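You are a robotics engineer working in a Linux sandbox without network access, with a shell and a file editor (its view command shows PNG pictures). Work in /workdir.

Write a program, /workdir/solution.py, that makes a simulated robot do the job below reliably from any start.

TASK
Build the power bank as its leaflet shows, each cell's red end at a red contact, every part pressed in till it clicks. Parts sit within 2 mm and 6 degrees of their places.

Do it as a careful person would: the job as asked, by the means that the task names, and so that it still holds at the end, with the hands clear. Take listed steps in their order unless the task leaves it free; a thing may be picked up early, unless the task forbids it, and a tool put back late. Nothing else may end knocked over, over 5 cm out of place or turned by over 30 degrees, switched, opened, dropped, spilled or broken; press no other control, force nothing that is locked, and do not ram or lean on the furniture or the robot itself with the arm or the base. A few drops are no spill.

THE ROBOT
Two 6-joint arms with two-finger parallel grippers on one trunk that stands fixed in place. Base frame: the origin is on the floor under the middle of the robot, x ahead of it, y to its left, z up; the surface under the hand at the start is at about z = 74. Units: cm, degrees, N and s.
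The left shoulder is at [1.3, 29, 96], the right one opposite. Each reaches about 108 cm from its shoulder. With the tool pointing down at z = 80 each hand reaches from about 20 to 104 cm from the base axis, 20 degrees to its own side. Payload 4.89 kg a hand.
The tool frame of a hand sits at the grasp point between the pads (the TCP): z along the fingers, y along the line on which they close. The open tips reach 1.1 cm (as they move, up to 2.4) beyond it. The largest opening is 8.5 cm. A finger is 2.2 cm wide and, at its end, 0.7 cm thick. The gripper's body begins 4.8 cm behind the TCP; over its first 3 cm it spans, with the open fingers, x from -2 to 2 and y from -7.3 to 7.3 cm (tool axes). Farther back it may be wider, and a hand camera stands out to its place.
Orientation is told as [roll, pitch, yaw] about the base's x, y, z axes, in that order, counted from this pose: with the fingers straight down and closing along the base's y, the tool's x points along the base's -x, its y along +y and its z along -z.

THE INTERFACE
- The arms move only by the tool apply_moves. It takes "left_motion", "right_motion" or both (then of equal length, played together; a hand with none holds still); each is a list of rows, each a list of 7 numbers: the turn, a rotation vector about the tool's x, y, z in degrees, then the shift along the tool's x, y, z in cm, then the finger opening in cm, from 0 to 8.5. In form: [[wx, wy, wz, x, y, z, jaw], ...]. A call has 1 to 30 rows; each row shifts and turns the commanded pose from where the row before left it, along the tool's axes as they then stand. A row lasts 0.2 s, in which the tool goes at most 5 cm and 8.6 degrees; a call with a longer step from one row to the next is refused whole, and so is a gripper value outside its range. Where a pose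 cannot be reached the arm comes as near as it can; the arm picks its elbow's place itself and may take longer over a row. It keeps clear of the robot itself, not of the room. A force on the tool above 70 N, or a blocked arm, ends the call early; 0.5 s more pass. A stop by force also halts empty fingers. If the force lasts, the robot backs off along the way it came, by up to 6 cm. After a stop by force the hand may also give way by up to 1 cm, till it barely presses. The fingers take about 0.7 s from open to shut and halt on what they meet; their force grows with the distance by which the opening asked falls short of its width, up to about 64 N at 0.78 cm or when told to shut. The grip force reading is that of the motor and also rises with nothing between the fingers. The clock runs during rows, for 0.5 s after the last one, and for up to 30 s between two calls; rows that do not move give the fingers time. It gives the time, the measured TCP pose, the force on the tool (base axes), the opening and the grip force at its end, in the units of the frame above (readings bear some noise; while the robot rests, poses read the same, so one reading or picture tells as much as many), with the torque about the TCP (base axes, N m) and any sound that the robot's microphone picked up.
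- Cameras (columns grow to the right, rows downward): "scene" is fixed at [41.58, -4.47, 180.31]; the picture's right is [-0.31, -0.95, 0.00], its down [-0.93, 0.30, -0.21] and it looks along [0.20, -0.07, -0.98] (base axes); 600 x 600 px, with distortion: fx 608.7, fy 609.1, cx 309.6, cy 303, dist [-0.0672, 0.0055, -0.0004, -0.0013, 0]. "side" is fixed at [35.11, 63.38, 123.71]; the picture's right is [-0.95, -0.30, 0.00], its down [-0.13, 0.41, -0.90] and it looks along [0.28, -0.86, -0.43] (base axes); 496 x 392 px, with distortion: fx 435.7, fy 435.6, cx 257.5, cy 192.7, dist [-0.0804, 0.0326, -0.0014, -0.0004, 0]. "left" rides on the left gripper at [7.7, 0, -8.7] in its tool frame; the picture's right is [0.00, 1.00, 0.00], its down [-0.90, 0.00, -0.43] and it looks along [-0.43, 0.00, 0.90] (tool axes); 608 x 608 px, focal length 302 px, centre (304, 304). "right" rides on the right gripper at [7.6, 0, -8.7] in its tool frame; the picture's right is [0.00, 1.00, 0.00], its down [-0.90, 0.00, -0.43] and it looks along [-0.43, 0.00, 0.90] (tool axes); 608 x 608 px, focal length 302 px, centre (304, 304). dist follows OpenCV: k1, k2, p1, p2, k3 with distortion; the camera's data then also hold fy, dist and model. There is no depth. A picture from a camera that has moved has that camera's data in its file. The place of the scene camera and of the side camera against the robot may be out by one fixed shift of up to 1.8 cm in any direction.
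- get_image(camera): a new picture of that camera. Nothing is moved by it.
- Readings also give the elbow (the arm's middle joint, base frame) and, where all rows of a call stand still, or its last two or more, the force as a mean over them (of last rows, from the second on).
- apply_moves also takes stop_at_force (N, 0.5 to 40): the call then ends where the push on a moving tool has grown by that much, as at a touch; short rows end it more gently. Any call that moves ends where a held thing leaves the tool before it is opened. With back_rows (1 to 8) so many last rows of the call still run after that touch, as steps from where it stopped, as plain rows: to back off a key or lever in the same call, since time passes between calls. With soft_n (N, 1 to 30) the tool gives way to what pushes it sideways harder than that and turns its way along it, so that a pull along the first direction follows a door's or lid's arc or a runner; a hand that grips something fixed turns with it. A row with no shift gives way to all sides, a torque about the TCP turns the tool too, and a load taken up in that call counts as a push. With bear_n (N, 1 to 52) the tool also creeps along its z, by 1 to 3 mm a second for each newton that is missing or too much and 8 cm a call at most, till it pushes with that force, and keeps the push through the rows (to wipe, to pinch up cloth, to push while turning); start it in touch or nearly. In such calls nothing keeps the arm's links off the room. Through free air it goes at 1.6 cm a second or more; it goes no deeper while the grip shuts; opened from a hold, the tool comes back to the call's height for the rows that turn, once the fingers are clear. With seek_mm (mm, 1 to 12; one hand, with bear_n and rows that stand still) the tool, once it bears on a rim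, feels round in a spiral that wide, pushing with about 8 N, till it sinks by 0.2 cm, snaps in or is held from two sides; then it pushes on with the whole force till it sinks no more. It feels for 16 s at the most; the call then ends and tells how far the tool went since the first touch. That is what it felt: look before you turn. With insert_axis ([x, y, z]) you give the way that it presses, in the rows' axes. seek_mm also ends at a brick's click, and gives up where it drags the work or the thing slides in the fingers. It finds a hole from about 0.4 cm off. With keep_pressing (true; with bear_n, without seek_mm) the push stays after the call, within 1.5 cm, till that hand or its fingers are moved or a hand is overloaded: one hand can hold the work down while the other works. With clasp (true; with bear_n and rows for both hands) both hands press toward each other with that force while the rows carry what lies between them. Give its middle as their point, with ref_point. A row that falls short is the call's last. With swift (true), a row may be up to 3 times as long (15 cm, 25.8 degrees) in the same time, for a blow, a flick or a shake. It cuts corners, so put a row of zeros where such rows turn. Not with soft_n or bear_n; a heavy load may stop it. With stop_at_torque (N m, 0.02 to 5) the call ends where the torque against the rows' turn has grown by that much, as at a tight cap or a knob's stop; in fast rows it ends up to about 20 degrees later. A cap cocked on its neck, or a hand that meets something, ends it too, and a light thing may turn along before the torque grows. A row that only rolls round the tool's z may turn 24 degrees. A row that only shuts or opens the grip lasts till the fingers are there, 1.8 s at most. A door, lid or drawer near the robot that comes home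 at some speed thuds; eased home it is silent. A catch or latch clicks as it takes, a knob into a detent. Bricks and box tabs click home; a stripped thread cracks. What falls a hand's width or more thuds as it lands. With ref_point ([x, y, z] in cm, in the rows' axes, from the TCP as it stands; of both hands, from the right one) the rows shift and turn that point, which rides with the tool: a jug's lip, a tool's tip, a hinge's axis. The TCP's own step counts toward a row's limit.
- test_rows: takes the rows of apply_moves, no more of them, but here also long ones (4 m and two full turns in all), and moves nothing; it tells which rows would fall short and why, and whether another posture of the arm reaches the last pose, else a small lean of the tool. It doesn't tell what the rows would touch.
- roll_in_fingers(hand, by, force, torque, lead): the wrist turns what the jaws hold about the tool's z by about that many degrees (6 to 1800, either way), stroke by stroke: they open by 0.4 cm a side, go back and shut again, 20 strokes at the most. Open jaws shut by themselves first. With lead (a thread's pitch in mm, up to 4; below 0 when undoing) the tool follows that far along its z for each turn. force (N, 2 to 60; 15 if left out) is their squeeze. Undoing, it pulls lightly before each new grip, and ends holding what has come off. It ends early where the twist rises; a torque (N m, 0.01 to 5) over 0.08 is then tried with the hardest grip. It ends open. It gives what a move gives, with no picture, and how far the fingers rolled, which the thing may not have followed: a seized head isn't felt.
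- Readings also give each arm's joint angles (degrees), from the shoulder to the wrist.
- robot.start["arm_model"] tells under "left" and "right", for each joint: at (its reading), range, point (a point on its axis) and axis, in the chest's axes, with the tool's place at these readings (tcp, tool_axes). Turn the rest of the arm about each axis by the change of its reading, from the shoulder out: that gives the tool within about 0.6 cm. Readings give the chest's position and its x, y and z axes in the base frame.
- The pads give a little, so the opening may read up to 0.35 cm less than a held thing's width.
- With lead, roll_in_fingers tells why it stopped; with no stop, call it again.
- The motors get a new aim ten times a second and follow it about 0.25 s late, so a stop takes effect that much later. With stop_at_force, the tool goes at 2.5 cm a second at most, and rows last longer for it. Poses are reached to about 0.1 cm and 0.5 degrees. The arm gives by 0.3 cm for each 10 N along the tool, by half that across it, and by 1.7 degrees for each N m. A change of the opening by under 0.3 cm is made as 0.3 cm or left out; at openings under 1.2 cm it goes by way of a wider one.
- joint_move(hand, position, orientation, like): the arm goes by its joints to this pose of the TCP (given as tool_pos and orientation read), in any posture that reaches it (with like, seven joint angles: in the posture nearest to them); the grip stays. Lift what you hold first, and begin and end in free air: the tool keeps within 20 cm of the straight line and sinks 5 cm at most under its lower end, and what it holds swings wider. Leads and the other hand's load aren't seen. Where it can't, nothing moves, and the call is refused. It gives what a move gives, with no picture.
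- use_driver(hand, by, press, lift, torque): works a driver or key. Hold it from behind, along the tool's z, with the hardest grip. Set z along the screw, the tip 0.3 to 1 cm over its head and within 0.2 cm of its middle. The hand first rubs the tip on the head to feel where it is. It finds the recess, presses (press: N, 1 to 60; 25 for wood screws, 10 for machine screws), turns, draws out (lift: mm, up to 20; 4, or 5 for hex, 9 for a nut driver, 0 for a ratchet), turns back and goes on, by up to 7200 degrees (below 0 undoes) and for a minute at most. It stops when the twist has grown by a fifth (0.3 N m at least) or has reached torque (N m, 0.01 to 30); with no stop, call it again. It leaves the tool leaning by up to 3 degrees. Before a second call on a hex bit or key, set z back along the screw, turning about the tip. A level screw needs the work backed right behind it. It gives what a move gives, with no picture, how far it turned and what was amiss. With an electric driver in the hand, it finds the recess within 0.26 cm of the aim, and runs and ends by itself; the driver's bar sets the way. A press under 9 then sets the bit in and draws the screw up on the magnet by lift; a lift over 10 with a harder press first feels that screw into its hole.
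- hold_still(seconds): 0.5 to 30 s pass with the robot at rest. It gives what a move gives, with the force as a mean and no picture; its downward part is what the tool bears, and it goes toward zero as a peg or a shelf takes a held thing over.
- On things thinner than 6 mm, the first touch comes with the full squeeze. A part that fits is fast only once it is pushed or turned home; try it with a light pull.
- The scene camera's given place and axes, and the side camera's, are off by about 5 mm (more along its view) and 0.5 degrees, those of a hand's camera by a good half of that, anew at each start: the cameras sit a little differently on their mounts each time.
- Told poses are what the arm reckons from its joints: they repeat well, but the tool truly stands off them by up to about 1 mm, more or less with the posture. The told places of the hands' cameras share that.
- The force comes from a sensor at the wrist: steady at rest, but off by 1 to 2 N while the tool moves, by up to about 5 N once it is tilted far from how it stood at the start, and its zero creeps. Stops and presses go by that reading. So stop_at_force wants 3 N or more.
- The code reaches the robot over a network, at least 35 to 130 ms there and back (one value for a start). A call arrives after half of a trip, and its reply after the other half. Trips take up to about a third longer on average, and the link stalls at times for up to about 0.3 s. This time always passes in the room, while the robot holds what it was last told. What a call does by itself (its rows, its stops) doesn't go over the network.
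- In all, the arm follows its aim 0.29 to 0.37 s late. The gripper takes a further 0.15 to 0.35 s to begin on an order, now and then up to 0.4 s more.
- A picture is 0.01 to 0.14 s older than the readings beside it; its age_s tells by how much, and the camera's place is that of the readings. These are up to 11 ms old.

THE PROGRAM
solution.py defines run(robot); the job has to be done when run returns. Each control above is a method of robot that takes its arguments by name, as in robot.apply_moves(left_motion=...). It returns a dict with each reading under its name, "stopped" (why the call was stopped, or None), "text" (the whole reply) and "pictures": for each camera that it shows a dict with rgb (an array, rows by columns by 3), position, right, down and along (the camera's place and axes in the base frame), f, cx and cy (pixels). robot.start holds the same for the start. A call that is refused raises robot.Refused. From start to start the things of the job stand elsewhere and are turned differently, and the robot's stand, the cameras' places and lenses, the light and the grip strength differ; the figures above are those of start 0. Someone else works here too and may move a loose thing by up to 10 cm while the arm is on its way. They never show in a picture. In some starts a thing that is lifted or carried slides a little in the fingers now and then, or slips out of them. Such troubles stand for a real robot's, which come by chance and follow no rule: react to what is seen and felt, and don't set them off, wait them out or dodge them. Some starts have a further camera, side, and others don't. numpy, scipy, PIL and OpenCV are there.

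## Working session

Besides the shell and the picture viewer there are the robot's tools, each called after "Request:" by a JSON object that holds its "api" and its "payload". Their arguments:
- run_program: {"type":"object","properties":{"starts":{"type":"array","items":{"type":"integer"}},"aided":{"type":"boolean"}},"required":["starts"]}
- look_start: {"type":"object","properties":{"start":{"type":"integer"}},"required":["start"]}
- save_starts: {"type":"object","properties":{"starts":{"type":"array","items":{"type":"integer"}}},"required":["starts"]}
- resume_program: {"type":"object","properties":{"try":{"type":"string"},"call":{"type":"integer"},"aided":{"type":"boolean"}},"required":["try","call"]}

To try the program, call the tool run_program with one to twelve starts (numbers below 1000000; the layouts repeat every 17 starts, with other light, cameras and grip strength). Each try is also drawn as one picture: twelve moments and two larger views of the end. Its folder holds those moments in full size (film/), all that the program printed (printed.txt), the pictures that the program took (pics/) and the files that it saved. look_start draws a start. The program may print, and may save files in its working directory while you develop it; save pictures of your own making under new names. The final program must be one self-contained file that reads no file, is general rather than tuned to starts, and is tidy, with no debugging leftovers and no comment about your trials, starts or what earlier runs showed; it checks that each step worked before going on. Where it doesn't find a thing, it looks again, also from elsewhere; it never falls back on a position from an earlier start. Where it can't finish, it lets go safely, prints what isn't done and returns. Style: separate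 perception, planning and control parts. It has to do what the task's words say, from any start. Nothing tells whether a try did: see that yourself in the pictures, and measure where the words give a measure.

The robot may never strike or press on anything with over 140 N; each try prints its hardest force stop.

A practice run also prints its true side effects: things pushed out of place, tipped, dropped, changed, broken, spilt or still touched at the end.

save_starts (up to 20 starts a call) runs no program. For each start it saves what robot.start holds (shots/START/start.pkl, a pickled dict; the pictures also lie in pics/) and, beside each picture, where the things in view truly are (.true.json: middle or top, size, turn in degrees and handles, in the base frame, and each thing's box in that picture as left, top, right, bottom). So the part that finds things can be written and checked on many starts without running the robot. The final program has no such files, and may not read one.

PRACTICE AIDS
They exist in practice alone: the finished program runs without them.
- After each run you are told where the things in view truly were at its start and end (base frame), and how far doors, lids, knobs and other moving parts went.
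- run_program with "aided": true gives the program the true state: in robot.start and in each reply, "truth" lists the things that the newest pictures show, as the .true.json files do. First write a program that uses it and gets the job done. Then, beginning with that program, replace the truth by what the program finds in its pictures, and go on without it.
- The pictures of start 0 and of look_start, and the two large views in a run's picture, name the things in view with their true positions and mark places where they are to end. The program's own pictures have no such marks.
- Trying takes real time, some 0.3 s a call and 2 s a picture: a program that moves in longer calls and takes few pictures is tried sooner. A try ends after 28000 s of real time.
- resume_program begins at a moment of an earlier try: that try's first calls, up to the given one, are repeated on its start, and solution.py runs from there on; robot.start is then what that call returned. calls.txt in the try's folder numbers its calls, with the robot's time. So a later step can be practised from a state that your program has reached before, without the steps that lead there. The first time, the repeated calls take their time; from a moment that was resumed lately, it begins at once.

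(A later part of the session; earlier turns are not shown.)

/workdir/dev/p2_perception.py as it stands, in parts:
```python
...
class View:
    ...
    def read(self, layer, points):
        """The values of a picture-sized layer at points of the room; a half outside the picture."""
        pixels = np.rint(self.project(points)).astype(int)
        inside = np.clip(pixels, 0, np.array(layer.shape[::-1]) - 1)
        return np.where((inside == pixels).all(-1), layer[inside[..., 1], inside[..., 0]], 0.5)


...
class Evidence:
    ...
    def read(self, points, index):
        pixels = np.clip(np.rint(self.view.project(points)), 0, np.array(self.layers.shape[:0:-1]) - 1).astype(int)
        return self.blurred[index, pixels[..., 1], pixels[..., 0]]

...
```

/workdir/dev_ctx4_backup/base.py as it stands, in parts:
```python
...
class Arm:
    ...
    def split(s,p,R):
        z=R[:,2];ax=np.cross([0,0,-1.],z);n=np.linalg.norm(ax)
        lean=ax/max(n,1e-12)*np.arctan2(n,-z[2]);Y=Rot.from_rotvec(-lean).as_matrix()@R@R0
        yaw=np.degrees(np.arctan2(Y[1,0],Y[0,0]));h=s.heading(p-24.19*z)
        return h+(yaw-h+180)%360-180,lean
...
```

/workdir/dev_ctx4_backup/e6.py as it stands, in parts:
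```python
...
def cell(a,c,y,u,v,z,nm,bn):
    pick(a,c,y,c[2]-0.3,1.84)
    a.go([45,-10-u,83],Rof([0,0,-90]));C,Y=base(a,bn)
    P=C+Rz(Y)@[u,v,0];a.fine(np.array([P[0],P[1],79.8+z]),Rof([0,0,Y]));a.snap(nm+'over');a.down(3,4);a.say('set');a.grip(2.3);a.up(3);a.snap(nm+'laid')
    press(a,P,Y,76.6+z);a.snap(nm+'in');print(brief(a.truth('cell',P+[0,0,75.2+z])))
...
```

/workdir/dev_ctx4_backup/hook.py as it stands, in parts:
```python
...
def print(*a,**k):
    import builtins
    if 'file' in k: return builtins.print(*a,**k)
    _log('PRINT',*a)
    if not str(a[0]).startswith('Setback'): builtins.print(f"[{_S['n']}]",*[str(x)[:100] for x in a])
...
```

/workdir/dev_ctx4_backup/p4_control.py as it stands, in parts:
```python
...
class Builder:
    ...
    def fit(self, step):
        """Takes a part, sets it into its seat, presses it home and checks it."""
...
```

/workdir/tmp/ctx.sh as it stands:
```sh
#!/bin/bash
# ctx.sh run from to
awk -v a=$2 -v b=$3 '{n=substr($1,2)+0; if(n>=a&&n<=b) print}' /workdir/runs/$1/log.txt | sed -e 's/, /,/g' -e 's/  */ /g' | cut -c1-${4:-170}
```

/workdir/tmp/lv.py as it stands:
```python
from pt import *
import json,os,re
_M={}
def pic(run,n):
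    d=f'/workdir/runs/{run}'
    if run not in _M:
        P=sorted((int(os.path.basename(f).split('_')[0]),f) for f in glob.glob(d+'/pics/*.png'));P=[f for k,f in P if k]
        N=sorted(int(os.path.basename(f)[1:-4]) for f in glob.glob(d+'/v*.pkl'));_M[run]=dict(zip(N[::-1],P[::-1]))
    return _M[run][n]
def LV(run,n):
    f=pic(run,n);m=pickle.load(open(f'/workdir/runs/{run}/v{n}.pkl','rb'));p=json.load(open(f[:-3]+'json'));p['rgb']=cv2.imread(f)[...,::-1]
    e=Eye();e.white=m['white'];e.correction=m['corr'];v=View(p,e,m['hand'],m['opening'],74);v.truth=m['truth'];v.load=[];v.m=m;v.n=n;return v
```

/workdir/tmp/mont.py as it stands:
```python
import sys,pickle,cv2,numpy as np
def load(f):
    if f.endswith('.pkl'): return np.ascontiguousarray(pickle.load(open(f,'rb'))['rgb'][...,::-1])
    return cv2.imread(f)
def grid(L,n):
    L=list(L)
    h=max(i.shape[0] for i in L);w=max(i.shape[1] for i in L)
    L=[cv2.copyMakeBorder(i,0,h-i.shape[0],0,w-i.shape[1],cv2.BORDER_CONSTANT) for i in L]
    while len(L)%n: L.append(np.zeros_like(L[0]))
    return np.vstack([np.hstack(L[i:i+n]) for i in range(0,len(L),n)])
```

```bash
cd /workdir; for s in 12 4 14 10; do echo "-- $s"; grep -E "fit grey|===== (5|6|7|8|9|10) " runs/020_start$s/log.txt | sed -e 's/grey middle shell//' -e 's/  */ /g'| cut -c1-110 | head -22; done; cat tmp/show.py
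```

```text
-- 12
[217] ===== 5 t=293.2
[221] fit [219, 221] (44.56,-48.28,74.01) y74.2 p0.0 r-0.2 [0.76 0.73] err [0.05 0.02 0. ] 0.2 tilt 0 
[226] fit [226] (37.45,-10.47,76.57) y-90.0 p-0.1 r0.2 [0.81] err [-0.06 -0.06 0.06] -0.0 tilt 0 inhand (0.06,
[228] fit [228] (52.49,-10.58,76.55) y-90.0 p-0.1 r0.2 [0.78] err [-0.02 0.02 0.04] -0.0 tilt 0 inhand (0.01,-
[235] fit [235] (45.01,-10.49,75.43) y-90.5 p0.4 r0.1 [0.82] err [-0.09 0. 0.02] 0.5 tilt 1 
[245] fit [245] (45.03,-10.49,75.21) y-90.1 p-0.0 r-0.0 [0.8] err [-0.07 0.01 0. ] -0.1 tilt 0 
[245] fit [245] (45.03,-10.49,75.21) y-90.1 p-0.0 r-0.0 [0.8] err [-0.07 0.01 -0. ] -0.1 tilt 0 
[245] ===== 6 cell t=333.7
[254] fit [254] (45.02,-10.49,75.24) y-90.1 p-0.0 r0.0 [0.84] err [-0.08 0.01 0.03] -0.1 tilt 0 
[261] fit [261] (45.01,-10.48,75.23) y-90.2 p-0.0 r0.0 [0.83] err [-0.09 0.02 0.02] -0.2 tilt 0 
[271] fit [271] (45.01,-10.45,75.19) y-90.2 p-0.1 r0.0 [0.83] err [-0.09 -0.05 -0.02] -0.2 tilt 0 
[271] ===== 7 cell t=365.1
[280] fit [280] (45.01,-10.45,75.24) y-90.3 p-0.0 r0.0 [0.84] err [-0.09 -0.05 0.03] -0.3 tilt 0 
[288] fit [288] (45.00,-10.45,75.25) y-90.2 p-0.0 r-0.0 [0.83] err [-0.1 -0.05 0.04] -0.2 tilt 0 
[298] fit [298] (45.02,-10.46,75.23) y-90.2 p-0.1 r-0.0 [0.82] err [-0.08 -0.06 0.02] -0.2 tilt 0 
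[298] ===== 8 cell t=398.0
[307] fit [307] (45.03,-10.46,75.25) y-90.2 p-0.0 r0.0 [0.8] err [-0.07 -0.06 0.04] -0.2 tilt 0 
[314] fit [314] (45.03,-10.45,75.26) y-90.2 p-0.0 r-0.0 [0.68] err [-0.07 -0.05 0.05] -0.2 tilt 0 
[324] fit [324] (45.02,-10.48,75.25) y-90.2 p-0.0 r-0.0 [0.77] err [-0.08 0.02 0.04] -0.2 tilt 0 
[324] ===== 9 cell t=436.0
[333] fit [333] (45.00,-9.69,75.27) y-90.4 p0.0 r-0.0 [0.56] err [-0.1 0.81 0.06] -0.4 tilt 0 
[335] fit [335] (45.04,-9.58,75.29) y-90.1 p0.0 r-0.0 [0.52] err [-0.06 0.92 0.08] -0.1 tilt 0 
-- 4
[193] ===== 5 t=268.8
[198] fit [196, 198] (42.98,-18.70,73.96) y99.6 p-0.1 r-0.1 [0.84 0.81] err [-0.02 -0. -0.05] -0.4 tilt 0 
[203] fit [203] (49.47,-19.94,76.61) y-89.0 p0.3 r-0.2 [0.81] err [-0.02 0.06 0. ] -0.0 tilt 0 inhand (-0.09,0
[205] fit [205] (64.52,-19.83,76.60) y-89.0 p0.3 r-0.2 [0.78] err [ 0.02 0.06 -0.01] 0.0 tilt 0 inhand (-0.09,
[212] fit [212] (56.95,-19.93,75.31) y-89.4 p-0.0 r0.0 [0.82] err [ 0.05 -0.03 0. ] -0.4 tilt 0 
[223] fit [223] (56.88,-19.96,75.17) y-89.6 p-0.0 r-0.0 [0.85] err [-0.02 0.04 -0.04] 0.4 tilt 0 
[223] fit [223] (56.88,-19.96,75.17) y-89.6 p-0.0 r-0.0 [0.85] err [-0.02 0.04 -0.04] 0.4 tilt 0 
[223] ===== 6 cell t=315.1
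[232] fit [232] (56.88,-19.97,75.20) y-89.6 p-0.0 r-0.0 [0.86] err [-0.02 0.03 -0.01] 0.4 tilt 0 
[239] fit [239] (56.85,-19.94,75.20) y-89.6 p-0.0 r-0.0 [0.85] err [-0.05 0.06 -0.01] 0.4 tilt 0 
[248] fit [248] (56.89,-19.95,75.17) y-89.6 p-0.1 r-0.0 [0.86] err [-0.01 0.05 -0.04] 0.4 tilt 0 
[248] ===== 7 cell t=353.2
[257] fit [257] (56.89,-19.96,75.20) y-89.7 p-0.0 r0.0 [0.86] err [-0.01 0.04 -0.01] 0.3 tilt 0 
[264] fit [264] (56.88,-19.96,75.18) y-89.7 p-0.0 r0.0 [0.85] err [-0.02 0.04 -0.03] 0.3 tilt 0 
[273] fit [273] (56.87,-19.95,75.17) y-89.6 p-0.0 r-0.0 [0.85] err [-0.03 0.05 -0.04] 0.4 tilt 0 
[273] ===== 8 cell t=391.0
[283] fit [283] (56.94,-19.97,75.16) y-89.5 p0.0 r-0.0 [0.78] err [ 0.04 0.03 -0.05] 0.5 tilt 0 
[295] fit [295] (56.90,-19.96,75.18) y-89.8 p-0.0 r0.0 [0.65] err [-0. 0.04 -0.03] 0.2 tilt 0 
[305] fit [305] (56.88,-19.95,75.20) y-89.7 p0.0 r-0.0 [0.73] err [-0.02 0.05 -0.01] 0.3 tilt 0 
[305] ===== 9 cell t=435.9
[314] fit [314] (56.85,-19.18,75.21) y-90.0 p0.0 r0.0 [0.55] err [-0.05 0.82 0. ] 0.0 tilt 0 
[316] fit [316] (56.93,-19.07,75.24) y-89.1 p0.0 r-0.0 [0.53] err [0.03 0.93 0.03] 0.9 tilt 0 
-- 14
[195] ===== 5 t=277.7
[199] fit [197, 199] (59.68,-45.20,73.96) y-143.5 p-0.1 r-0.2 [0.76 0.78] err [-0.02 0. -0.05] 0.5 tilt 0 
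[204] fit [204] (53.54,-6.36,76.46) y-89.8 p-0.0 r0.1 [0.71] err [-0.07 -0.06 -0.05] 0.2 tilt 0 inhand (1.76,-
[206] fit [206] (38.55,-6.52,76.42) y-89.8 p0.1 r0.0 [0.78] err [ 0.05 -0.03 0.01] 0.2 tilt 0 inhand (1.75,0.0
[213] fit [213] (46.06,-6.47,75.31) y-89.4 p0.1 r-0.1 [0.79] err [-0.04 -0.07 -0. ] -0.4 tilt 0 
[224] fit [224] (46.17,-6.47,75.17) y-89.4 p-0.0 r-0.0 [0.83] err [-0.03 -0.07 -0.04] 0.6 tilt 0 
[224] fit [224] (46.17,-6.47,75.17) y-89.4 p-0.0 r-0.0 [0.83] err [-0.03 -0.07 -0.04] 0.6 tilt 0 
[224] ===== 6 cell t=314.9
[233] fit [233] (46.15,-6.45,75.19) y-89.5 p-0.0 r-0.0 [0.86] err [-0.05 -0.05 -0.02] 0.5 tilt 0 
[240] fit [240] (46.14,-6.45,75.17) y-89.5 p-0.0 r-0.0 [0.81] err [-0.06 -0.05 -0.04] 0.5 tilt 0 
[249] fit [249] (46.14,-6.45,75.18) y-89.5 p-0.0 r-0.0 [0.83] err [-0.06 -0.05 -0.03] 0.5 tilt 0 
[249] ===== 7 cell t=345.1
[258] fit [258] (46.16,-6.44,75.20) y-89.5 p-0.0 r-0.0 [0.84] err [-0.04 -0.04 -0.01] 0.5 tilt 0 
[268] fit [268] (46.15,-6.45,75.19) y-89.5 p-0.0 r-0.0 [0.84] err [-0.05 -0.05 -0.02] 0.5 tilt 0 
[282] fit [282] (46.27,-6.28,75.20) y-89.3 p-0.0 r-0.0 [0.83] err [-0.03 0.02 -0.01] -0.3 tilt 0 
[310] fit [310] (45.47,-6.51,75.20) y-88.6 p-0.0 r-0.0 [0.82] err [-0.03 -0.01 -0.01] 0.4 tilt 0 
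[312] fit [312] (45.43,-6.53,75.18) y-88.5 p-0.0 r-0.0 [0.82] err [ 0.03 -0.03 -0.03] -0.5 tilt 0 
[321] fit [321] (45.35,-6.59,75.20) y-88.5 p-0.0 r0.0 [0.81] err [ 0.05 0.01 -0.01] -0.5 tilt 0 
[330] fit [330] (45.35,-6.58,75.19) y-88.4 p-0.0 r-0.0 [0.83] err [ 0.05 -0.07 -0.02] -0.4 tilt 0 
[339] fit [339] (45.36,-6.56,75.20) y-88.4 p-0.0 r-0.0 [0.83] err [-0.04 -0.06 -0.01] -0.4 tilt 0 
[347] fit [347] (45.37,-6.55,75.19) y-88.4 p-0.0 r0.0 [0.82] err [-0.03 -0.05 -0.02] -0.4 tilt 0 
[355] fit [355] (45.36,-6.55,75.19) y-88.4 p-0.0 r-0.0 [0.83] err [-0.04 -0.05 -0.02] -0.4 tilt 0 
-- 10
[194] ===== 5 t=248.2
[199] fit [197, 199] (47.23,-29.19,73.86) y102.1 p0.0 r-0.2 [0.81 0.77] err [-0.08 -0.09 -0.15] 0.1 tilt 0 
[204] fit [204] (45.41,-6.10,76.45) y-89.5 p-0.1 r0.1 [0.81] err [ 0. 0. -0.16] -0.5 tilt 0 inhand (0.01,-0.02
[206] fit [206] (30.40,-6.26,76.40) y-89.4 p0.2 r0.0 [0.82] err [-0. -0.06 -0.11] -0.4 tilt 0 inhand (0.01,-0.
[213] fit [213] (37.84,-6.26,75.27) y-89.9 p0.4 r0.3 [0.82] err [ 0.04 -0.07 -0.14] 0.1 tilt 1 
[227] fit [227] (37.93,-6.19,75.26) y-89.9 p0.3 r0.0 [0.85] err [ 0.03 0. -0.15] 0.1 tilt 1 
[241] fit [241] (38.02,-6.13,75.25) y-89.9 p0.3 r0.1 [0.87] err [-0.08 -0.03 -0.16] 0.1 tilt 1 
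[255] fit [255] (38.18,-6.08,75.20) y-90.3 p-0.3 r-0.0 [0.83] err [-0.02 -0.07 -0.11] -0.3 tilt 0 
[265] fit [265] (38.24,-6.05,75.05) y-90.2 p-0.1 r-0.0 [0.84] err [-0.06 -0.05 -0.16] -0.2 tilt 0 
[265] fit [265] (38.24,-6.05,75.05) y-90.2 p-0.0 r-0.0 [0.84] err [-0.06 -0.05 -0.16] -0.2 tilt 0 
[265] ===== 6 cell t=340.4
[274] fit [274] (38.24,-6.03,75.05) y-90.2 p-0.0 r-0.0 [0.87] err [-0.06 -0.02 -0.16] -0.2 tilt 0 
[282] fit [282] (38.23,-6.05,75.08) y-90.2 p-0.1 r-0.0 [0.85] err [-0.07 -0.04 -0.13] -0.2 tilt 0 
[291] fit [291] (38.25,-6.03,75.05) y-90.2 p-0.1 r-0.0 [0.86] err [-0.05 -0.03 -0.16] -0.2 tilt 0 
[291] ===== 7 cell t=378.3
[300] fit [300] (38.24,-6.02,75.10) y-90.2 p0.0 r-0.0 [0.82] err [-0.06 -0.02 -0.11] -0.2 tilt 0 
[307] fit [307] (38.19,-6.04,75.08) y-90.5 p-0.1 r-0.0 [0.83] err [-0.01 -0.04 -0.13] -0.5 tilt 0 
[317] fit [317] (38.19,-6.03,75.09) y-90.5 p-0.1 r-0.1 [0.81] err [-0.01 -0.03 -0.12] -0.5 tilt 0 
[317] ===== 8 cell t=410.7
[326] fit [326] (38.20,-6.03,75.07) y-90.4 p-0.0 r0.0 [0.88] err [-0. -0.03 -0.14] -0.4 tilt 0 
[334] fit [334] (38.19,-6.01,75.10) y-90.4 p-0.0 r0.0 [0.82] err [-0.01 -0.01 -0.11] -0.4 tilt 0 
[343] fit [343] (38.20,-6.02,75.10) y-90.4 p-0.1 r-0.1 [0.83] err [ 0. -0.02 -0.11] -0.4 tilt 0 
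"""show.py run:call[:cx,cy,half] ... -> a.png"""
from lv import *
from mont import grid
ims=[]
for a in sys.argv[1:]:
    r,n,*c=a.split(':');f=pic(r,int(n));im=cv2.imread(f)
    if c: x,y,h=map(int,c[0].split(','));im=im[max(0,y-h):y+h,max(0,x-h):x+h]
    im=cv2.resize(im,(400,400),interpolation=cv2.INTER_CUBIC);cv2.putText(im,a,(4,14),0,0.45,(0,255,255),1);ims.append(im)
while len(ims)%min(4,len(ims)): ims.append(ims[0]*0)
cv2.imwrite('/workdir/tmp/a.png',grid(ims,min(4,len(ims))))
```

```bash
cd /workdir/tmp; python3 show.py 020_start12:324 020_start12:333 020_start12:342 020_start4:314; cd ..; tmp/ctx.sh 020_start14 256 317 140 | grep -v "r 1 \[\|l 1 \["
```

```text
[256] r 3 [84.26,1.28,78.5] [-0.4,0.0,-0.4] tip 2.15 F [-0.6,0.2,-1.1] w 1.8 22.6 
[257] r 15 [47.3,-8.01,81.65] [-0.1,0.2,-89.3] tip 5.30 F [-0.2,0.0,-1.8] w 1.8 22.2 
[258] fit cell [258] (47.31,-8.09,79.54) y-89.2 p1.8 r-0.1 [0.62] err [ 2.21 -0.29 2.24] -0.2 tilt 10 inhand (0.09,0.01,-2.11) y0.1 p1.6 r0.
[258] fit grey middle shell [258] (46.16,-6.44,75.20) y-89.5 p-0.0 r-0.0 [0.84] err [-0.04 -0.04 -0.01] 0.5 tilt 0 
[259] r 2 [47.33,-7.77,81.74] [-0.1,-1.5,-89.3] tip 5.39 F [-0.4,-0.6,-1.5] w 1.8 22.0 
[260] r 2 [47.32,-7.77,80.91] [-0.1,-1.5,-89.2] tip 4.56 F [-0.2,0.8,-1.1] w 1.8 21.9 
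[261] r 3 [47.34,-7.76,80.98] [-0.1,-1.5,-89.8] tip 4.63 F [-0.2,-0.3,-0.9] w 1.8 22.5 
[262] r 3 [47.28,-7.69,80.96] [-0.1,-1.5,-89.8] tip 4.61 F [-0.4,-0.1,-1.0] w 1.8 22.1 
[266] r 3 [47.29,-7.69,80.44] [0.0,-2.0,-89.8] tip 4.11 F [0.1,-0.1,-0.5] w 2.28 0.0 
[267] r 4 [47.29,-7.7,82.99] [0.0,-2.0,-89.8] tip 6.66 F [-0.2,-0.1,-1.3] w 2.28 0.1 
[268] fit cell [268] (47.28,-7.60,77.87) y-89.5 p-0.3 r0.0 [0.71] err [2.18 0.2 0.57] -0.5 tilt 13 
[268] fit grey middle shell [268] (46.15,-6.45,75.19) y-89.5 p-0.0 r-0.0 [0.84] err [-0.05 -0.05 -0.02] 0.5 tilt 0 
[269] r 2 [47.28,-7.83,82.98] [0.1,-0.3,-89.2] tip 6.65 F [-0.5,0.1,-1.1] w 0.0 46.4 
[270] r 3 [47.29,-7.82,82.98] [0.1,-0.3,-89.3] tip 6.65 F [-0.5,0.4,-1.1] w 0.0 46.4 
[271] r 2 [47.29,-7.81,81.36] [0.1,-0.3,-89.3] tip 5.03 F [0.0,0.0,1.1] w 0.0 47.8 
[280] r 4 [47.25,-7.88,83.03] [0.2,-0.1,-89.3] tip 6.70 F [-0.2,-0.2,-0.6] w 0.0 46.6 
[281] r 3 [47.25,-7.87,83.04] [0.2,-0.1,-89.3] tip 6.71 F [-0.6,0.1,-0.6] w 2.28 0.0 
[282] fit cell [282] (47.39,-7.39,77.81) y-89.6 p0.9 r0.0 [0.74] err [2.19 0.31 0.51] -0.6 tilt 13 
[282] fit grey middle shell [282] (46.27,-6.28,75.20) y-89.3 p-0.0 r-0.0 [0.83] err [-0.03 0.02 -0.01] -0.3 tilt 0 
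[283] r 2 [47.44,-7.72,83.02] [0.2,-0.1,-89.3] tip 6.69 F [-0.3,-0.6,-0.6] w 0.0 46.5 
[284] r 3 [47.44,-7.72,83.02] [0.2,-0.1,-89.3] tip 6.69 F [-0.5,-0.5,-0.7] w 0.0 46.4 
[285] r 2 [47.4,-7.67,81.31] [0.2,-0.1,-89.3] tip 4.98 F [-0.3,-0.2,-0.6] w 0.0 45.9 
[294] r 4 [47.4,-7.69,83.06] [-0.1,0.2,-89.3] tip 6.73 F [-1.3,-0.4,-0.8] w 0.0 46.3 
[295] r 3 [47.4,-7.69,83.06] [-0.1,0.2,-89.3] tip 6.73 F [-1.3,-0.1,-1.1] w 2.28 0.0 
[295] PRINT Setback: the cell has not clicked in
[296] r 2 [47.4,-7.69,83.06] [-0.1,0.2,-89.3] tip 6.73 F [-1.1,-0.3,-0.8] w 2.28 0.1 
[297] r 2 [47.4,-7.69,83.06] [-0.1,0.2,-89.3] tip 6.73 F [-1.1,-0.4,-1.0] w 2.28 0.0 
[298] r 3 [47.46,-14.45,82.63] [0.2,1.1,-89.7] tip 6.34 F [-1.1,0.5,-0.7] w 3.0 0.1 
[299] sight cell 299 
[299] sight cell 299 0.78 (47.46,-7.52,77.62) y-89 | 0.68 (45.30,-7.50,77.61) y-89. | 0.30 (47.45,-6.41,78.37) y90.4 | 0.23 (45.16,-6.50,76.
[300] r 4 [47.47,-14.41,92.62] [0.2,1.0,-89.7] tip 16.33 F [-0.8,0.1,-1.1] w 3.0 0.1 
[301] sight cell 301 
[301] sight cell 301 0.84 (47.43,-7.57,77.62) y-89 | 0.84 (45.23,-7.49,77.62) y-89 | 0.23 (46.07,-7.56,78.37) y-118.
[302] r 14 [74.82,11.14,86.37] [0.0,0.3,11.6] tip 10.08 F [-0.7,-0.5,-0.5] w 3.0 0.0 
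[303] sight cell 303 0.76 (79.21,11.56,75.40) y11.
[303] sight cell 303 0.46 (78.09,11.36,76.87) y11 | 0.36 (77.50,11.15,77.62) y11. | 0.12 (76.38,10.88,79.12) y11
[304] r 4 [78.58,11.44,80.25] [0.0,-0.1,11.4] tip 3.96 F [-0.2,-0.6,-0.7] w 3.0 0.0 
[305] fit cell [303,305] (79.21,11.53,75.40) y11.2 p-1.0 r-0.1 [0.76 0.72] err [-0.09 -0.07 0. ] 0.2 tilt 11 
[306] r 3 [78.57,11.45,77.51] [0.0,-0.1,11.4] tip 1.22 F [0.0,0.0,-0.9] w 3.0 0.0 
[307] r 3 [78.57,11.45,77.51] [0.0,-0.1,11.4] tip 1.16 F [-0.2,0.3,-0.7] w 1.8 27.5 
[308] r 3 [78.58,11.44,78.93] [0.0,0.0,11.4] tip 2.58 F [-0.6,-0.7,-1.5] w 1.8 27.8 
[309] r 16 [47.48,-6.92,81.85] [0.0,0.4,-89.7] tip 5.50 F [2.2,0.4,2.4] w 1.8 27.4 
[310] fit cell [310] (47.46,-7.55,79.75) y-89.8 p-0.1 r-0.0 [0.54] err [-0.04 0.05 0.05] 0.2 tilt 12 inhand (0.65,-0.03,-2.09) y-0.1 p-0.5 r
[310] fit grey middle shell [310] (45.47,-6.51,75.20) y-88.6 p-0.0 r-0.0 [0.82] err [-0.03 -0.01 -0.01] 0.4 tilt 0 
[311] r 2 [46.69,-7.26,81.85] [0.5,0.7,-88.7] tip 5.50 F [5.0,1.1,4.7] w 1.8 27.6 
[312] fit cell [312] (46.72,-7.85,79.76) y-88.7 p0.1 r0.5 [0.51] err [ 0.02 0.05 -0.04] 0.3 tilt 11 inhand (0.62,0.00,-2.08) y-0.0 p-0.6 r-0
[312] fit grey middle shell [312] (45.43,-6.53,75.18) y-88.5 p-0.0 r-0.0 [0.82] err [ 0.03 -0.03 -0.03] -0.5 tilt 0 
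[313] r 2 [46.62,-7.28,81.73] [0.2,0.4,-88.6] tip 5.38 F [4.8,0.9,6.0] w 1.8 28.0 
[314] r 2 [46.47,-7.28,81.14] [0.1,0.0,-88.3] tip 4.79 F [2.1,1.6,11.7] w 1.8 27.1 
[315] r 3 [46.53,-7.26,80.87] [-0.4,0.9,-88.6] tip 4.52 F [-0.3,2.2,13.4] w 1.8 26.3 snap 
[317] r 2 [46.46,-7.39,81.34] [-0.7,0.8,-88.4] tip 4.99 F [0.1,0.1,-1.9] w 1.8 26.0 
[317] PRINT Setback: the cell does not enter its seat
```

View /workdir/tmp/a.png

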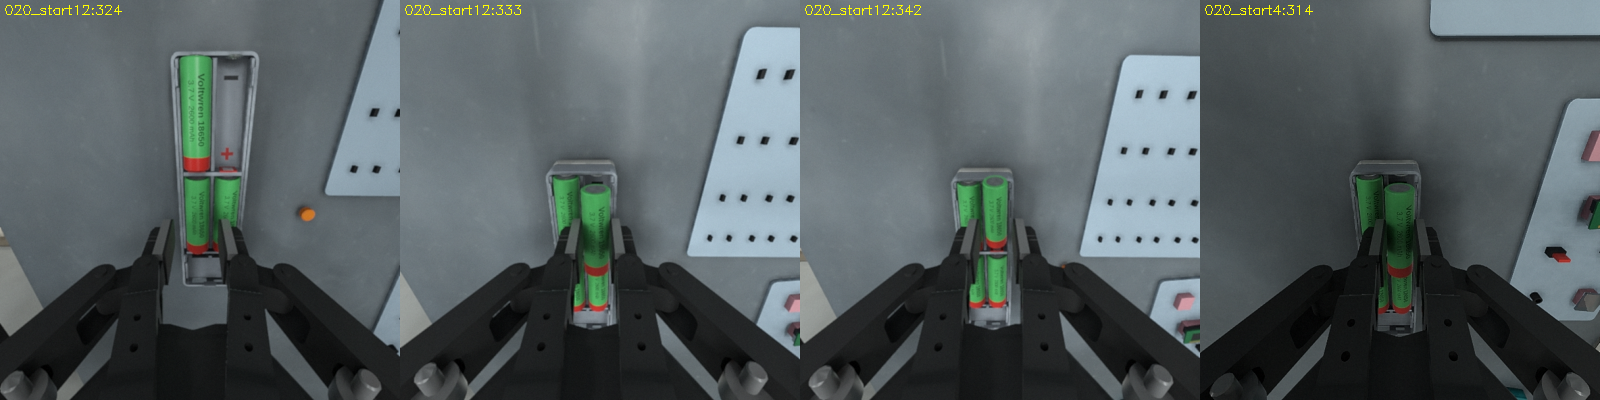

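```bash
cd /workdir; tmp/ctx.sh 020_start13 126 146 190; echo; tmp/ctx.sh 020_start10 343 362 190;  tmp/ctx.sh 020_start10 372 396 190 | grep -v "r 1 \[\|l 1 \["; cd tmp; python3 show.py 020_start13:134 020_start13:136 020_start13:138
```

```text
[126] l 3 [62.49,11.75,77.47] [-0.2,0.1,-90.1] tip 1.18 F [0.1,-1.1,0.3] w 3.0 0.0 
[127] l 3 [62.48,11.76,77.48] [0.2,-0.1,-90.1] tip 1.13 F [-0.4,-1.2,0.6] w 1.85 19.8 
[128] l 3 [62.48,11.74,78.93] [0.2,-0.1,-90.1] tip 2.58 F [-0.1,-1.4,-0.5] w 1.85 20.0 
[129] l 8 [46.6,6.86,79.96] [0.5,0.2,-90.0] tip 3.62 F [0.0,-0.9,0.0] w 1.44 0.1 stopped in row 6 (left hand): the held thing left the tool; the commanded pose is now the measured one
[129] PRINT Setback: the left arm stopped: stopped in row 6 (left hand): the held thing left the tool; the commanded pose is now the measured one
[130] l 2 [46.61,6.87,79.95] [0.3,0.1,-90.0] tip 3.61 F [-0.1,-0.7,0.1] w 1.44 0.1 
[131] l 3 [46.62,6.87,79.95] [0.3,0.1,-90.0] tip 3.65 F [0.2,-0.6,0.2] w 2.83 0.1 
[132] l 2 [46.61,6.87,81.25] [0.4,0.1,-90.0] tip 4.95 F [-0.1,-0.6,-0.6] w 2.83 0.1 
[133] l 4 [46.59,-0.21,80.37] [0.1,-0.2,-90.0] tip 4.07 F [0.2,-0.8,0.0] w 2.83 0.2 
[134] sight cell 134 0.57 (48.95,9.20,74.92) y-90.
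[134] sight cell 134 0.70 (46.17,-1.39,74.77) y-90.1 | 0.67 (46.19,-0.78,75.52) y-90. | 0.65 (48.98,9.20,74.77) y-90. | 0.46 (46.21,-0.09,76.27) y-89.
[135] l 4 [48.85,2.17,80.4] [0.1,-0.2,-90.5] tip 4.10 F [-0.7,-1.2,0.2] w 2.83 0.1 
[136] sight cell 136 0.83 (48.96,9.23,74.93) y-90
[136] sight cell 136 0.74 (48.96,9.19,74.77) y-90
[137] l 4 [48.95,9.25,79.78] [-0.2,0.1,-90.5] tip 3.48 F [-0.1,-1.0,0.4] w 2.83 0.0 
[138] fit cell [136,138] (48.96,9.23,74.97) y-90.6 p0.1 r0.1 [0.82 0.77] err [0.06 0.03 0.07] 0.4 tilt 1 
[139] l 3 [48.95,9.23,77.86] [-0.3,0.1,-90.5] tip 1.56 F [-0.5,-0.9,1.4] w 2.83 0.5 stopped in row 2 (left hand): the force on the tool changed by as much as was asked; the commanded pose no
[139] PRINT Setback: the left arm stopped: stopped in row 2 (left hand): the force on the tool changed by as much as was asked; the commanded pose now lies on the row's line,as far along as 
[140] l 2 [48.94,9.23,77.86] [-0.2,0.1,-90.5] tip 1.56 F [-0.4,-0.9,0.6] w 2.83 0.5 
[141] l 4 [48.94,9.26,81.21] [-0.2,0.1,-90.5] tip 4.91 F [-0.2,-1.2,-0.2] w 2.83 0.0 
[142] l 4 [48.86,2.23,80.4] [0.3,0.0,-90.5] tip 4.10 F [-0.1,-1.1,0.3] w 2.83 0.1 
[143] sight cell 143 0.83 (48.94,9.24,74.92) y-90
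[143] sight cell 143 0.75 (48.94,9.22,74.78) y-90 | 0.12 (48.80,9.82,77.02) y-90.6
[144] l 4 [48.96,9.24,79.81] [0.3,0.0,-90.5] tip 3.51 F [-0.1,-1.0,-0.2] w 2.83 0.0 
[145] fit cell [143,145] (48.95,9.24,74.95) y-90.6 p-0.2 r-0.0 [0.83 0.74] err [0.05 0.04 0.05] 0.4 tilt 1 
[146] l 3 [48.98,9.23,77.89] [0.2,0.0,-90.5] tip 1.59 F [-0.2,-1.4,1.9] w 2.83 0.5 stopped in row 2 (left hand): the force on the tool changed by as much as was asked; the commanded pose now
[146] PRINT Setback: the left arm stopped: stopped in row 2 (left hand): the force on the tool changed by as much as was asked; the commanded pose now lies on the row's line,as far along as 

[343] fit grey middle shell [343] (38.20,-6.02,75.10) y-90.4 p-0.1 r-0.1 [0.83] err [ 0. -0.02 -0.11] -0.4 tilt 0 
[343] fit cell [343] (37.14,-0.26,77.19) y-89.3 p-0.0 r0.0 [0.83] err [-0.06 0.04 -0.21] -0.3 tilt 18 
[343] ===== 9 cell t=444.4
[344] r 15 [47.91,-29.07,97.95] [0.2,0.1,-0.1] tip 21.66 F [0.3,-0.6,0.7] w 3.0 0.1 
[346] r 7 [73.02,-29.04,98.0] [0.2,0.1,-0.2] tip 21.71 F [0.1,-0.4,1.2] w 3.0 0.0 
[348] r 5 [73.97,-38.09,109.98] [0.0,-0.1,-0.1] tip 33.69 F [0.1,-0.2,0.6] w 3.0 0.1 
[349] l 10 [48.01,12.93,97.99] [0.0,0.0,0.0] tip 21.70 F [-0.3,0.0,0.6] w 3.0 0.1 
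[351] l 7 [73.06,12.89,98.03] [0.0,0.1,-0.1] tip 21.74 F [-0.7,0.5,0.3] w 3.0 0.0 
[353] l 8 [74.1,37.92,109.96] [-0.1,0.0,0.0] tip 33.67 F [-0.4,0.0,-0.1] w 3.0 0.2 
[353] survey wall -60.25 top cov (78,-47) cell (50,-15) control (71,-15) power b (79,-19) display (73,-9) fuse (68,-19) (74,-19) window (74,-25)
[354] r 15 [48.64,-22.2,81.78] [0.1,-0.1,-102.0] tip 5.49 F [0.5,-0.9,1.1] w 3.0 0.2 
[355] sight cell 355 0.85 (50.27,-15.08,74.91) y-101.
[356] r 4 [50.25,-15.11,79.67] [0.1,-0.1,-101.9] tip 3.38 F [0.3,-0.1,1.2] w 3.0 0.0 
[357] fit cell [355,357] (50.28,-15.08,74.83) y-101.8 p-0.4 r-0.1 [0.85 0.79] err [-0.02 0.02 -0.07] 0.2 tilt 77 
[358] r 3 [50.3,-15.12,76.9] [0.1,-0.1,-101.9] tip 0.61 F [0.0,-0.9,1.2] w 3.0 0.1 
[359] r 3 [50.3,-15.12,76.9] [0.1,-0.1,-101.9] tip 0.55 F [0.2,-0.6,0.9] w 1.81 18.0 
[360] r 3 [50.3,-15.12,78.48] [0.1,-0.1,-101.9] tip 2.13 F [0.5,-0.3,0.3] w 1.81 18.0 
[361] r 7 [39.33,-0.3,81.5] [0.0,0.3,-90.1] tip 5.15 F [0.5,-1.2,0.4] w 1.81 17.8 
[362] fit cell [362] (39.30,-0.13,79.50) y-90.0 p0.5 r0.0 [0.64] err [-0. 0.07 -0. ] -0.0 tilt 77 inhand (-0.16,-0.03,-2.00) y0.1 p0.2 r0.0
[362] fit grey middle shell [362] (38.21,-5.24,75.17) y-90.4 p-0.0 r0.0 [0.59] err [ 0.01 0.76 -0.04] -0.4 tilt 0 
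[372] r 2 [39.39,-0.41,80.77] [-0.1,-0.5,-90.7] tip 4.42 F [0.1,-0.3,0.6] w 1.81 17.6 
[375] r 3 [39.4,-0.43,80.32] [-0.1,-0.6,-90.7] tip 3.98 F [1.1,0.0,1.3] w 2.24 0.2 
[376] r 4 [39.39,-0.44,82.83] [-0.1,-0.5,-90.7] tip 6.49 F [0.4,-0.4,0.8] w 2.24 0.1 
[377] fit cell [377] (39.39,-0.52,77.78) y-90.1 p-0.4 r0.0 [0.72] err [-0.01 -0.22 -0.22] -0.1 tilt 79 
[377] fit grey middle shell [377] (38.23,-6.01,75.15) y-90.4 p0.0 r0.0 [0.79] err [ 0.03 -0.01 -0.06] -0.4 tilt 0 
[378] r 2 [39.34,-0.33,82.92] [0.1,0.2,-90.2] tip 6.59 F [0.1,-0.5,0.3] w 0.0 38.8 
[379] r 3 [39.34,-0.33,82.92] [0.1,0.2,-90.2] tip 6.59 F [-0.1,-0.6,0.6] w 0.0 39.0 
[380] r 2 [39.41,-0.31,81.3] [0.1,0.2,-90.2] tip 4.97 F [0.5,-0.7,1.0] w 0.0 39.2 
[389] PRINT Setback: the right arm stopped: stopped in row 1 (right hand): the force on the tool passed its limit at 92 N (the readings are from after the stop); the commanded pose is now th
[390] r 2 [39.38,-0.42,80.38] [0.8,-0.1,-90.1] tip 4.05 F [-0.5,0.1,3.8] w 0.0 42.8 
[391] r 3 [39.42,-0.42,82.8] [0.8,0.0,-90.1] tip 6.47 F [-0.1,-0.6,0.4] w 0.0 39.0 
[392] r 14 [55.02,-34.97,98.08] [-0.2,-0.1,0.0] tip 21.75 F [0.3,-0.3,1.2] w 0.0 38.7 
[394] r 7 [80.0,-34.87,98.03] [-0.2,-0.1,0.0] tip 21.70 F [0.4,-0.6,0.8] w 0.0 39.2 
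[396] r 5 [74.04,-37.9,110.03] [-0.2,-0.2,-0.1] tip 33.70 F [0.1,-0.7,0.8] w 0.0 39.0 
```

```bash
cd /workdir; tmp/ctx.sh 020_start10 380 390 400; grep -E "sight cell" runs/020_start10/log.txt | head -20 | cut -c1-120; tmp/ctx.sh 020_start10 100 135 100 | grep -v "r 1 \[\|l 1 \[" | head -0
```

```text
[380] r 2 [39.41,-0.31,81.3] [0.1,0.2,-90.2] tip 4.97 F [0.5,-0.7,1.0] w 0.0 39.2 
[381] r 1 [39.42,-0.27,81.21] [0.2,0.1,-90.2] tip 4.88 F [-0.4,-0.5,5.8] w 0.0 42.7 
[382] r 1 [39.41,-0.24,81.15] [0.3,0.1,-90.1] tip 4.82 F [0.4,0.2,11.0] w 0.0 42.6 
[383] r 1 [39.43,-0.24,81.13] [0.3,0.1,-90.2] tip 4.80 F [-0.9,0.8,17.4] w 0.0 42.6 
[384] r 1 [39.41,-0.19,81.03] [0.4,0.1,-90.1] tip 4.70 F [-0.2,1.7,23.4] w 0.0 43.4 
[385] r 1 [39.43,-0.21,81.02] [0.4,0.1,-90.2] tip 4.69 F [-1.8,2.2,29.5] w 0.0 43.0 
[386] r 1 [39.44,-0.22,81.01] [0.6,0.1,-90.2] tip 4.68 F [-1.0,2.4,36.4] w 0.0 42.9 
[387] r 1 [39.46,-0.23,80.99] [0.7,0.0,-90.2] tip 4.66 F [-2.1,1.6,43.8] w 0.0 42.8 
[388] r 1 [39.46,-0.24,80.98] [0.9,0.0,-90.2] tip 4.65 F [-1.5,1.6,50.7] w 0.0 42.6 
[389] r 1 [39.37,-0.42,80.37] [0.8,0.0,-90.1] tip 4.04 F [-0.4,-0.4,4.6] w 0.0 42.7 snap stopped in row 1 (right hand): the force on the tool passed its limit at 92 N (the readings are from after the stop); the commanded pose is now the measured one
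[389] PRINT Setback: the right arm stopped: stopped in row 1 (right hand): the force on the tool passed its limit at 92 N (the readings are from after the stop); the commanded pose is now the measured one
[390] r 2 [39.38,-0.42,80.38] [0.8,-0.1,-90.1] tip 4.05 F [-0.5,0.1,3.8] w 0.0 42.8 
[64]    sight cell 64 0.77 (50.08,3.38,74.92) y-37. | 0.72 (50.39,-15.01,74.92) y-101.
[66]    sight cell 66 0.80 (50.09,3.38,74.92) y-37. | 0.73 (50.40,-15.07,74.92) y-101.8 | 0.28 (65.90,11.85,75.40) y-89.
[92]    sight cell 92 0.84 (65.88,11.81,75.40) y-89. | 0.82 (59.68,13.96,75.40) y-103. | 0.75 (66.10,2.02,74.92) y90. | 
[118]    sight cell 118 0.78 (65.93,11.78,75.40) y-90. | 0.73 (65.93,2.33,75.40) y89
[145]    sight cell 145 0.83 (65.94,2.36,75.40) y89. | 0.78 (61.73,2.41,75.40) y-90. | 0.29 (74.43,2.07,75.40) y-161.2
[267]    sight cell 267 0.77 (65.83,2.19,75.39) y89.8 | 0.75 (79.54,10.98,74.92) y74. | 0.57 (74.32,1.80,74.92) y-162.2
[293]    sight cell 293 0.78 (79.66,10.99,74.92) y74 | 0.75 (74.21,1.81,74.92) y-163.6
[319]    sight cell 319 0.76 (79.71,11.04,74.92) y74.
[355]    sight cell 355 0.85 (50.27,-15.08,74.91) y-101.
```

View /workdir/tmp/a.png

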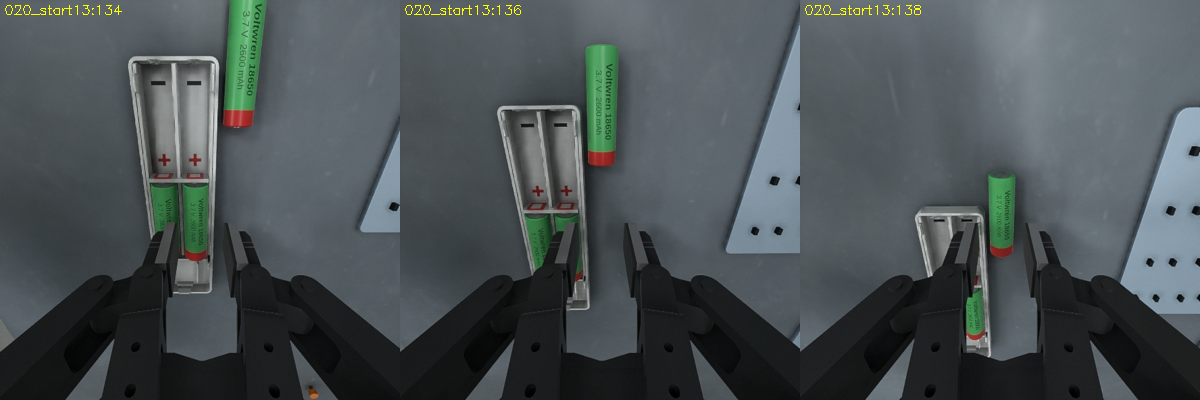

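```bash
cd /workdir
cat > tmp/cells.py <<'E'
import re,glob,sys,numpy as np
R=[]
for d in sorted(sum((glob.glob(f'/workdir/runs/{p}*') for p in sys.argv[1:]),[])):
    L=open(d+'/log.txt').read().split('\n');k=None
    for i,l in enumerate(L):
        if '=====' in l: k=int(l.split()[2]) if ' cell' in l else None;cell=None;prof=[];done=False;inh=None
        if k is None or done: continue
        m=re.search(r'fit cell .*inhand \((.*?),(.*?),(.*?)\) y(\S+) p(\S+)',l)
        if m: inh=(float(m[1]),float(m[3]),float(m[5]))
        m=re.search(r'fit (cell|white|grey).*?\] \((.*?)\) y(\S+) .*err \[(.*?)\]',l)
        if m and inh and 'inhand' not in l and not prof:
            p=np.array(eval(m[2]));e=np.array(m[4].split(),float)
            if m[1]=='cell': cell=(p,e)
            else: bank=(p,e,float(m[3]))
        m=re.search(r' 1 \[.*tip (\S+) F \[(.*?)\] w 0.0\d? ',l)
        if m and cell:
            prof.append((float(m[1]),eval(m[2])[2]))
            if 'snap' in l or len(prof)>8:
                a=np.radians(bank[2]);ax=np.array([np.cos(a),np.sin(a),0]);u=(cell[0]-bank[0])@ax;ut=(cell[0]-cell[1]-bank[0]+bank[1])@ax;s=1.39 if u>-2 else -5.72
                R.append((d[-11:].replace('_start',':'),k,u-s,ut-s,max(f for _,f in prof[:-1] or prof),prof[0][0]-prof[-1][0],'snap' in l,inh));done=True
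print(len(R))
for lo,hi in ((-9,-.25),(-.25,-.15),(-.15,-.08),(-.08,0),(0,.08),(.08,.15),(.15,.25),(.25,9)):
    print(lo,hi,'fit:',sorted(round(r[4]) for r in R if lo<=r[2]<hi))
for lo,hi in ((-9,-.25),(-.25,-.15),(-.15,-.05),(-.05,.05),(.05,.15),(.15,.25),(.25,9)):
    print(lo,hi,'true:',sorted(round(r[4]) for r in R if lo<=r[3]<hi))
for r in R:
    if r[4]>17: print(r[0],r[1],np.round(r[2:6],2),r[6:])
I=np.array([r[7] for r in R]);print(I.mean(0),I.std(0),np.percentile(I[:,0],[2,10,50,90,98]))
E
python3 tmp/cells.py 016 017 020; python3 - <<'E'
import pickle
m=pickle.load(open('/workdir/runs/020_start13/v136.pkl','rb'));print(m['truth'][:2])
E
cd tmp; python3 show.py 020_start13:134:280,200,130 020_start12:324:330,200,130 020_start10:377:305,320,130 020_start14:268:305,320,130
```

```text
155
-9 -0.25 fit: []
-0.25 -0.15 fit: [52]
-0.15 -0.08 fit: [11, 44, 52]
-0.08 0 fit: [4, 5, 5, 6, 6, 6, 6, 7, 7, 7, 7, 7, 8, 9, 13, 14, 16, 38]
0 0.08 fit: [4, 4, 4, 5, 5, 5, 5, 5, 5, 5, 6, 6, 6, 6, 6, 6, 6, 6, 6, 6, 6, 6, 6, 6, 6, 6, 6, 6, 6, 6, 6, 6, 6, 6, 6, 6, 6, 6, 6, 6, 6, 6, 6, 6, 6, 7, 7, 7, 7, 7, 7, 7, 7, 7, 7, 7, 7, 7, 7, 7, 7, 7, 7, 7, 7, 7, 7, 7, 7, 7, 7, 8, 8, 8, 8, 8, 8, 8, 8, 8, 8, 8, 8, 8, 8, 8, 8, 8, 8, 8, 9, 9, 9, 10, 10, 10, 11, 11, 11, 11, 12, 13, 14, 14, 14, 14, 15, 15]
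0.08 0.15 fit: [5, 5, 5, 6, 6, 6, 6, 6, 7, 7, 7, 7, 8, 8, 8, 9, 9, 10, 12, 15]
0.15 0.25 fit: [6, 7, 50, 51, 55]
0.25 9 fit: []
-9 -0.25 true: [6, 11, 44, 52]
-0.25 -0.15 true: []
-0.15 -0.05 true: [6, 6, 7, 8, 8, 8, 8, 9, 14, 55]
-0.05 0.05 true: [4, 4, 4, 4, 5, 5, 5, 5, 5, 5, 5, 5, 5, 5, 5, 5, 6, 6, 6, 6, 6, 6, 6, 6, 6, 6, 6, 6, 6, 6, 6, 6, 6, 6, 6, 6, 6, 6, 6, 6, 6, 6, 6, 6, 6, 6, 6, 6, 6, 6, 6, 7, 7, 7, 7, 7, 7, 7, 7, 7, 7, 7, 7, 7, 7, 7, 7, 7, 7, 7, 7, 7, 7, 7, 7, 7, 7, 7, 7, 7, 7, 7, 8, 8, 8, 8, 8, 8, 8, 8, 8, 8, 8, 8, 8, 8, 8, 8, 8, 8, 9, 9, 9, 9, 9, 10, 10, 10, 10, 11, 11, 11, 11, 12, 13, 13, 14, 14, 14, 14, 15, 15, 15, 16, 38, 50, 51, 52]
0.05 0.15 true: [6, 6, 6, 6, 6, 6, 6, 7, 7, 7, 7, 8, 12]
0.15 0.25 true: []
0.25 9 true: []
/017:7 0 [ 0.18 -0.07 54.7   0.07] (False, (-0.01, -2.06, -0.5))
020:10 9 [2.20e-01 1.00e-02 5.07e+01 8.40e-01] (True, (-0.11, -2.02, 0.3))
020:12 0 [1.7e-01 1.0e-02 5.0e+01 2.0e-01] (False, (-0.0, -2.05, -0.6))
020:12 9 [-1.10e-01 -6.80e-01  5.24e+01  1.00e-02] (False, (-0.0, -2.0, -1.1))
020:13 1 [-0.00e+00  1.00e-02  3.75e+01  8.30e-01] (True, (0.2, -2.06, -0.4))
020:14 7 [-0.23  0.   51.5   0.12] (False, (0.09, -2.11, 1.6))
/020:4 9 [-0.12 -0.67 44.4   0.07] (False, (-0.09, -2.09, -0.3))
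[-0.0103871  -2.09077419 -0.48193548] [0.1369242  0.07062427 0.35477771] [-0.11   -0.09   -0.02    0.05    0.1552]
[{'name': 'white bottom shell', 'centre': [45.0, 0.4, 74.7], 'size': [18.6, 5.1, 1.5], 'yaw': -90.0, 'tilt': 0, 'foot_top_z': [74.0, 75.5]}, {'name': 'grey middle shell', 'centre': [43.7, -38.6, 75.2], 'size': [18.6, 5.1, 2.4], 'yaw': -48.0, 'tilt': 0, 'foot_top_z': [74.0, 76.4]}]
```

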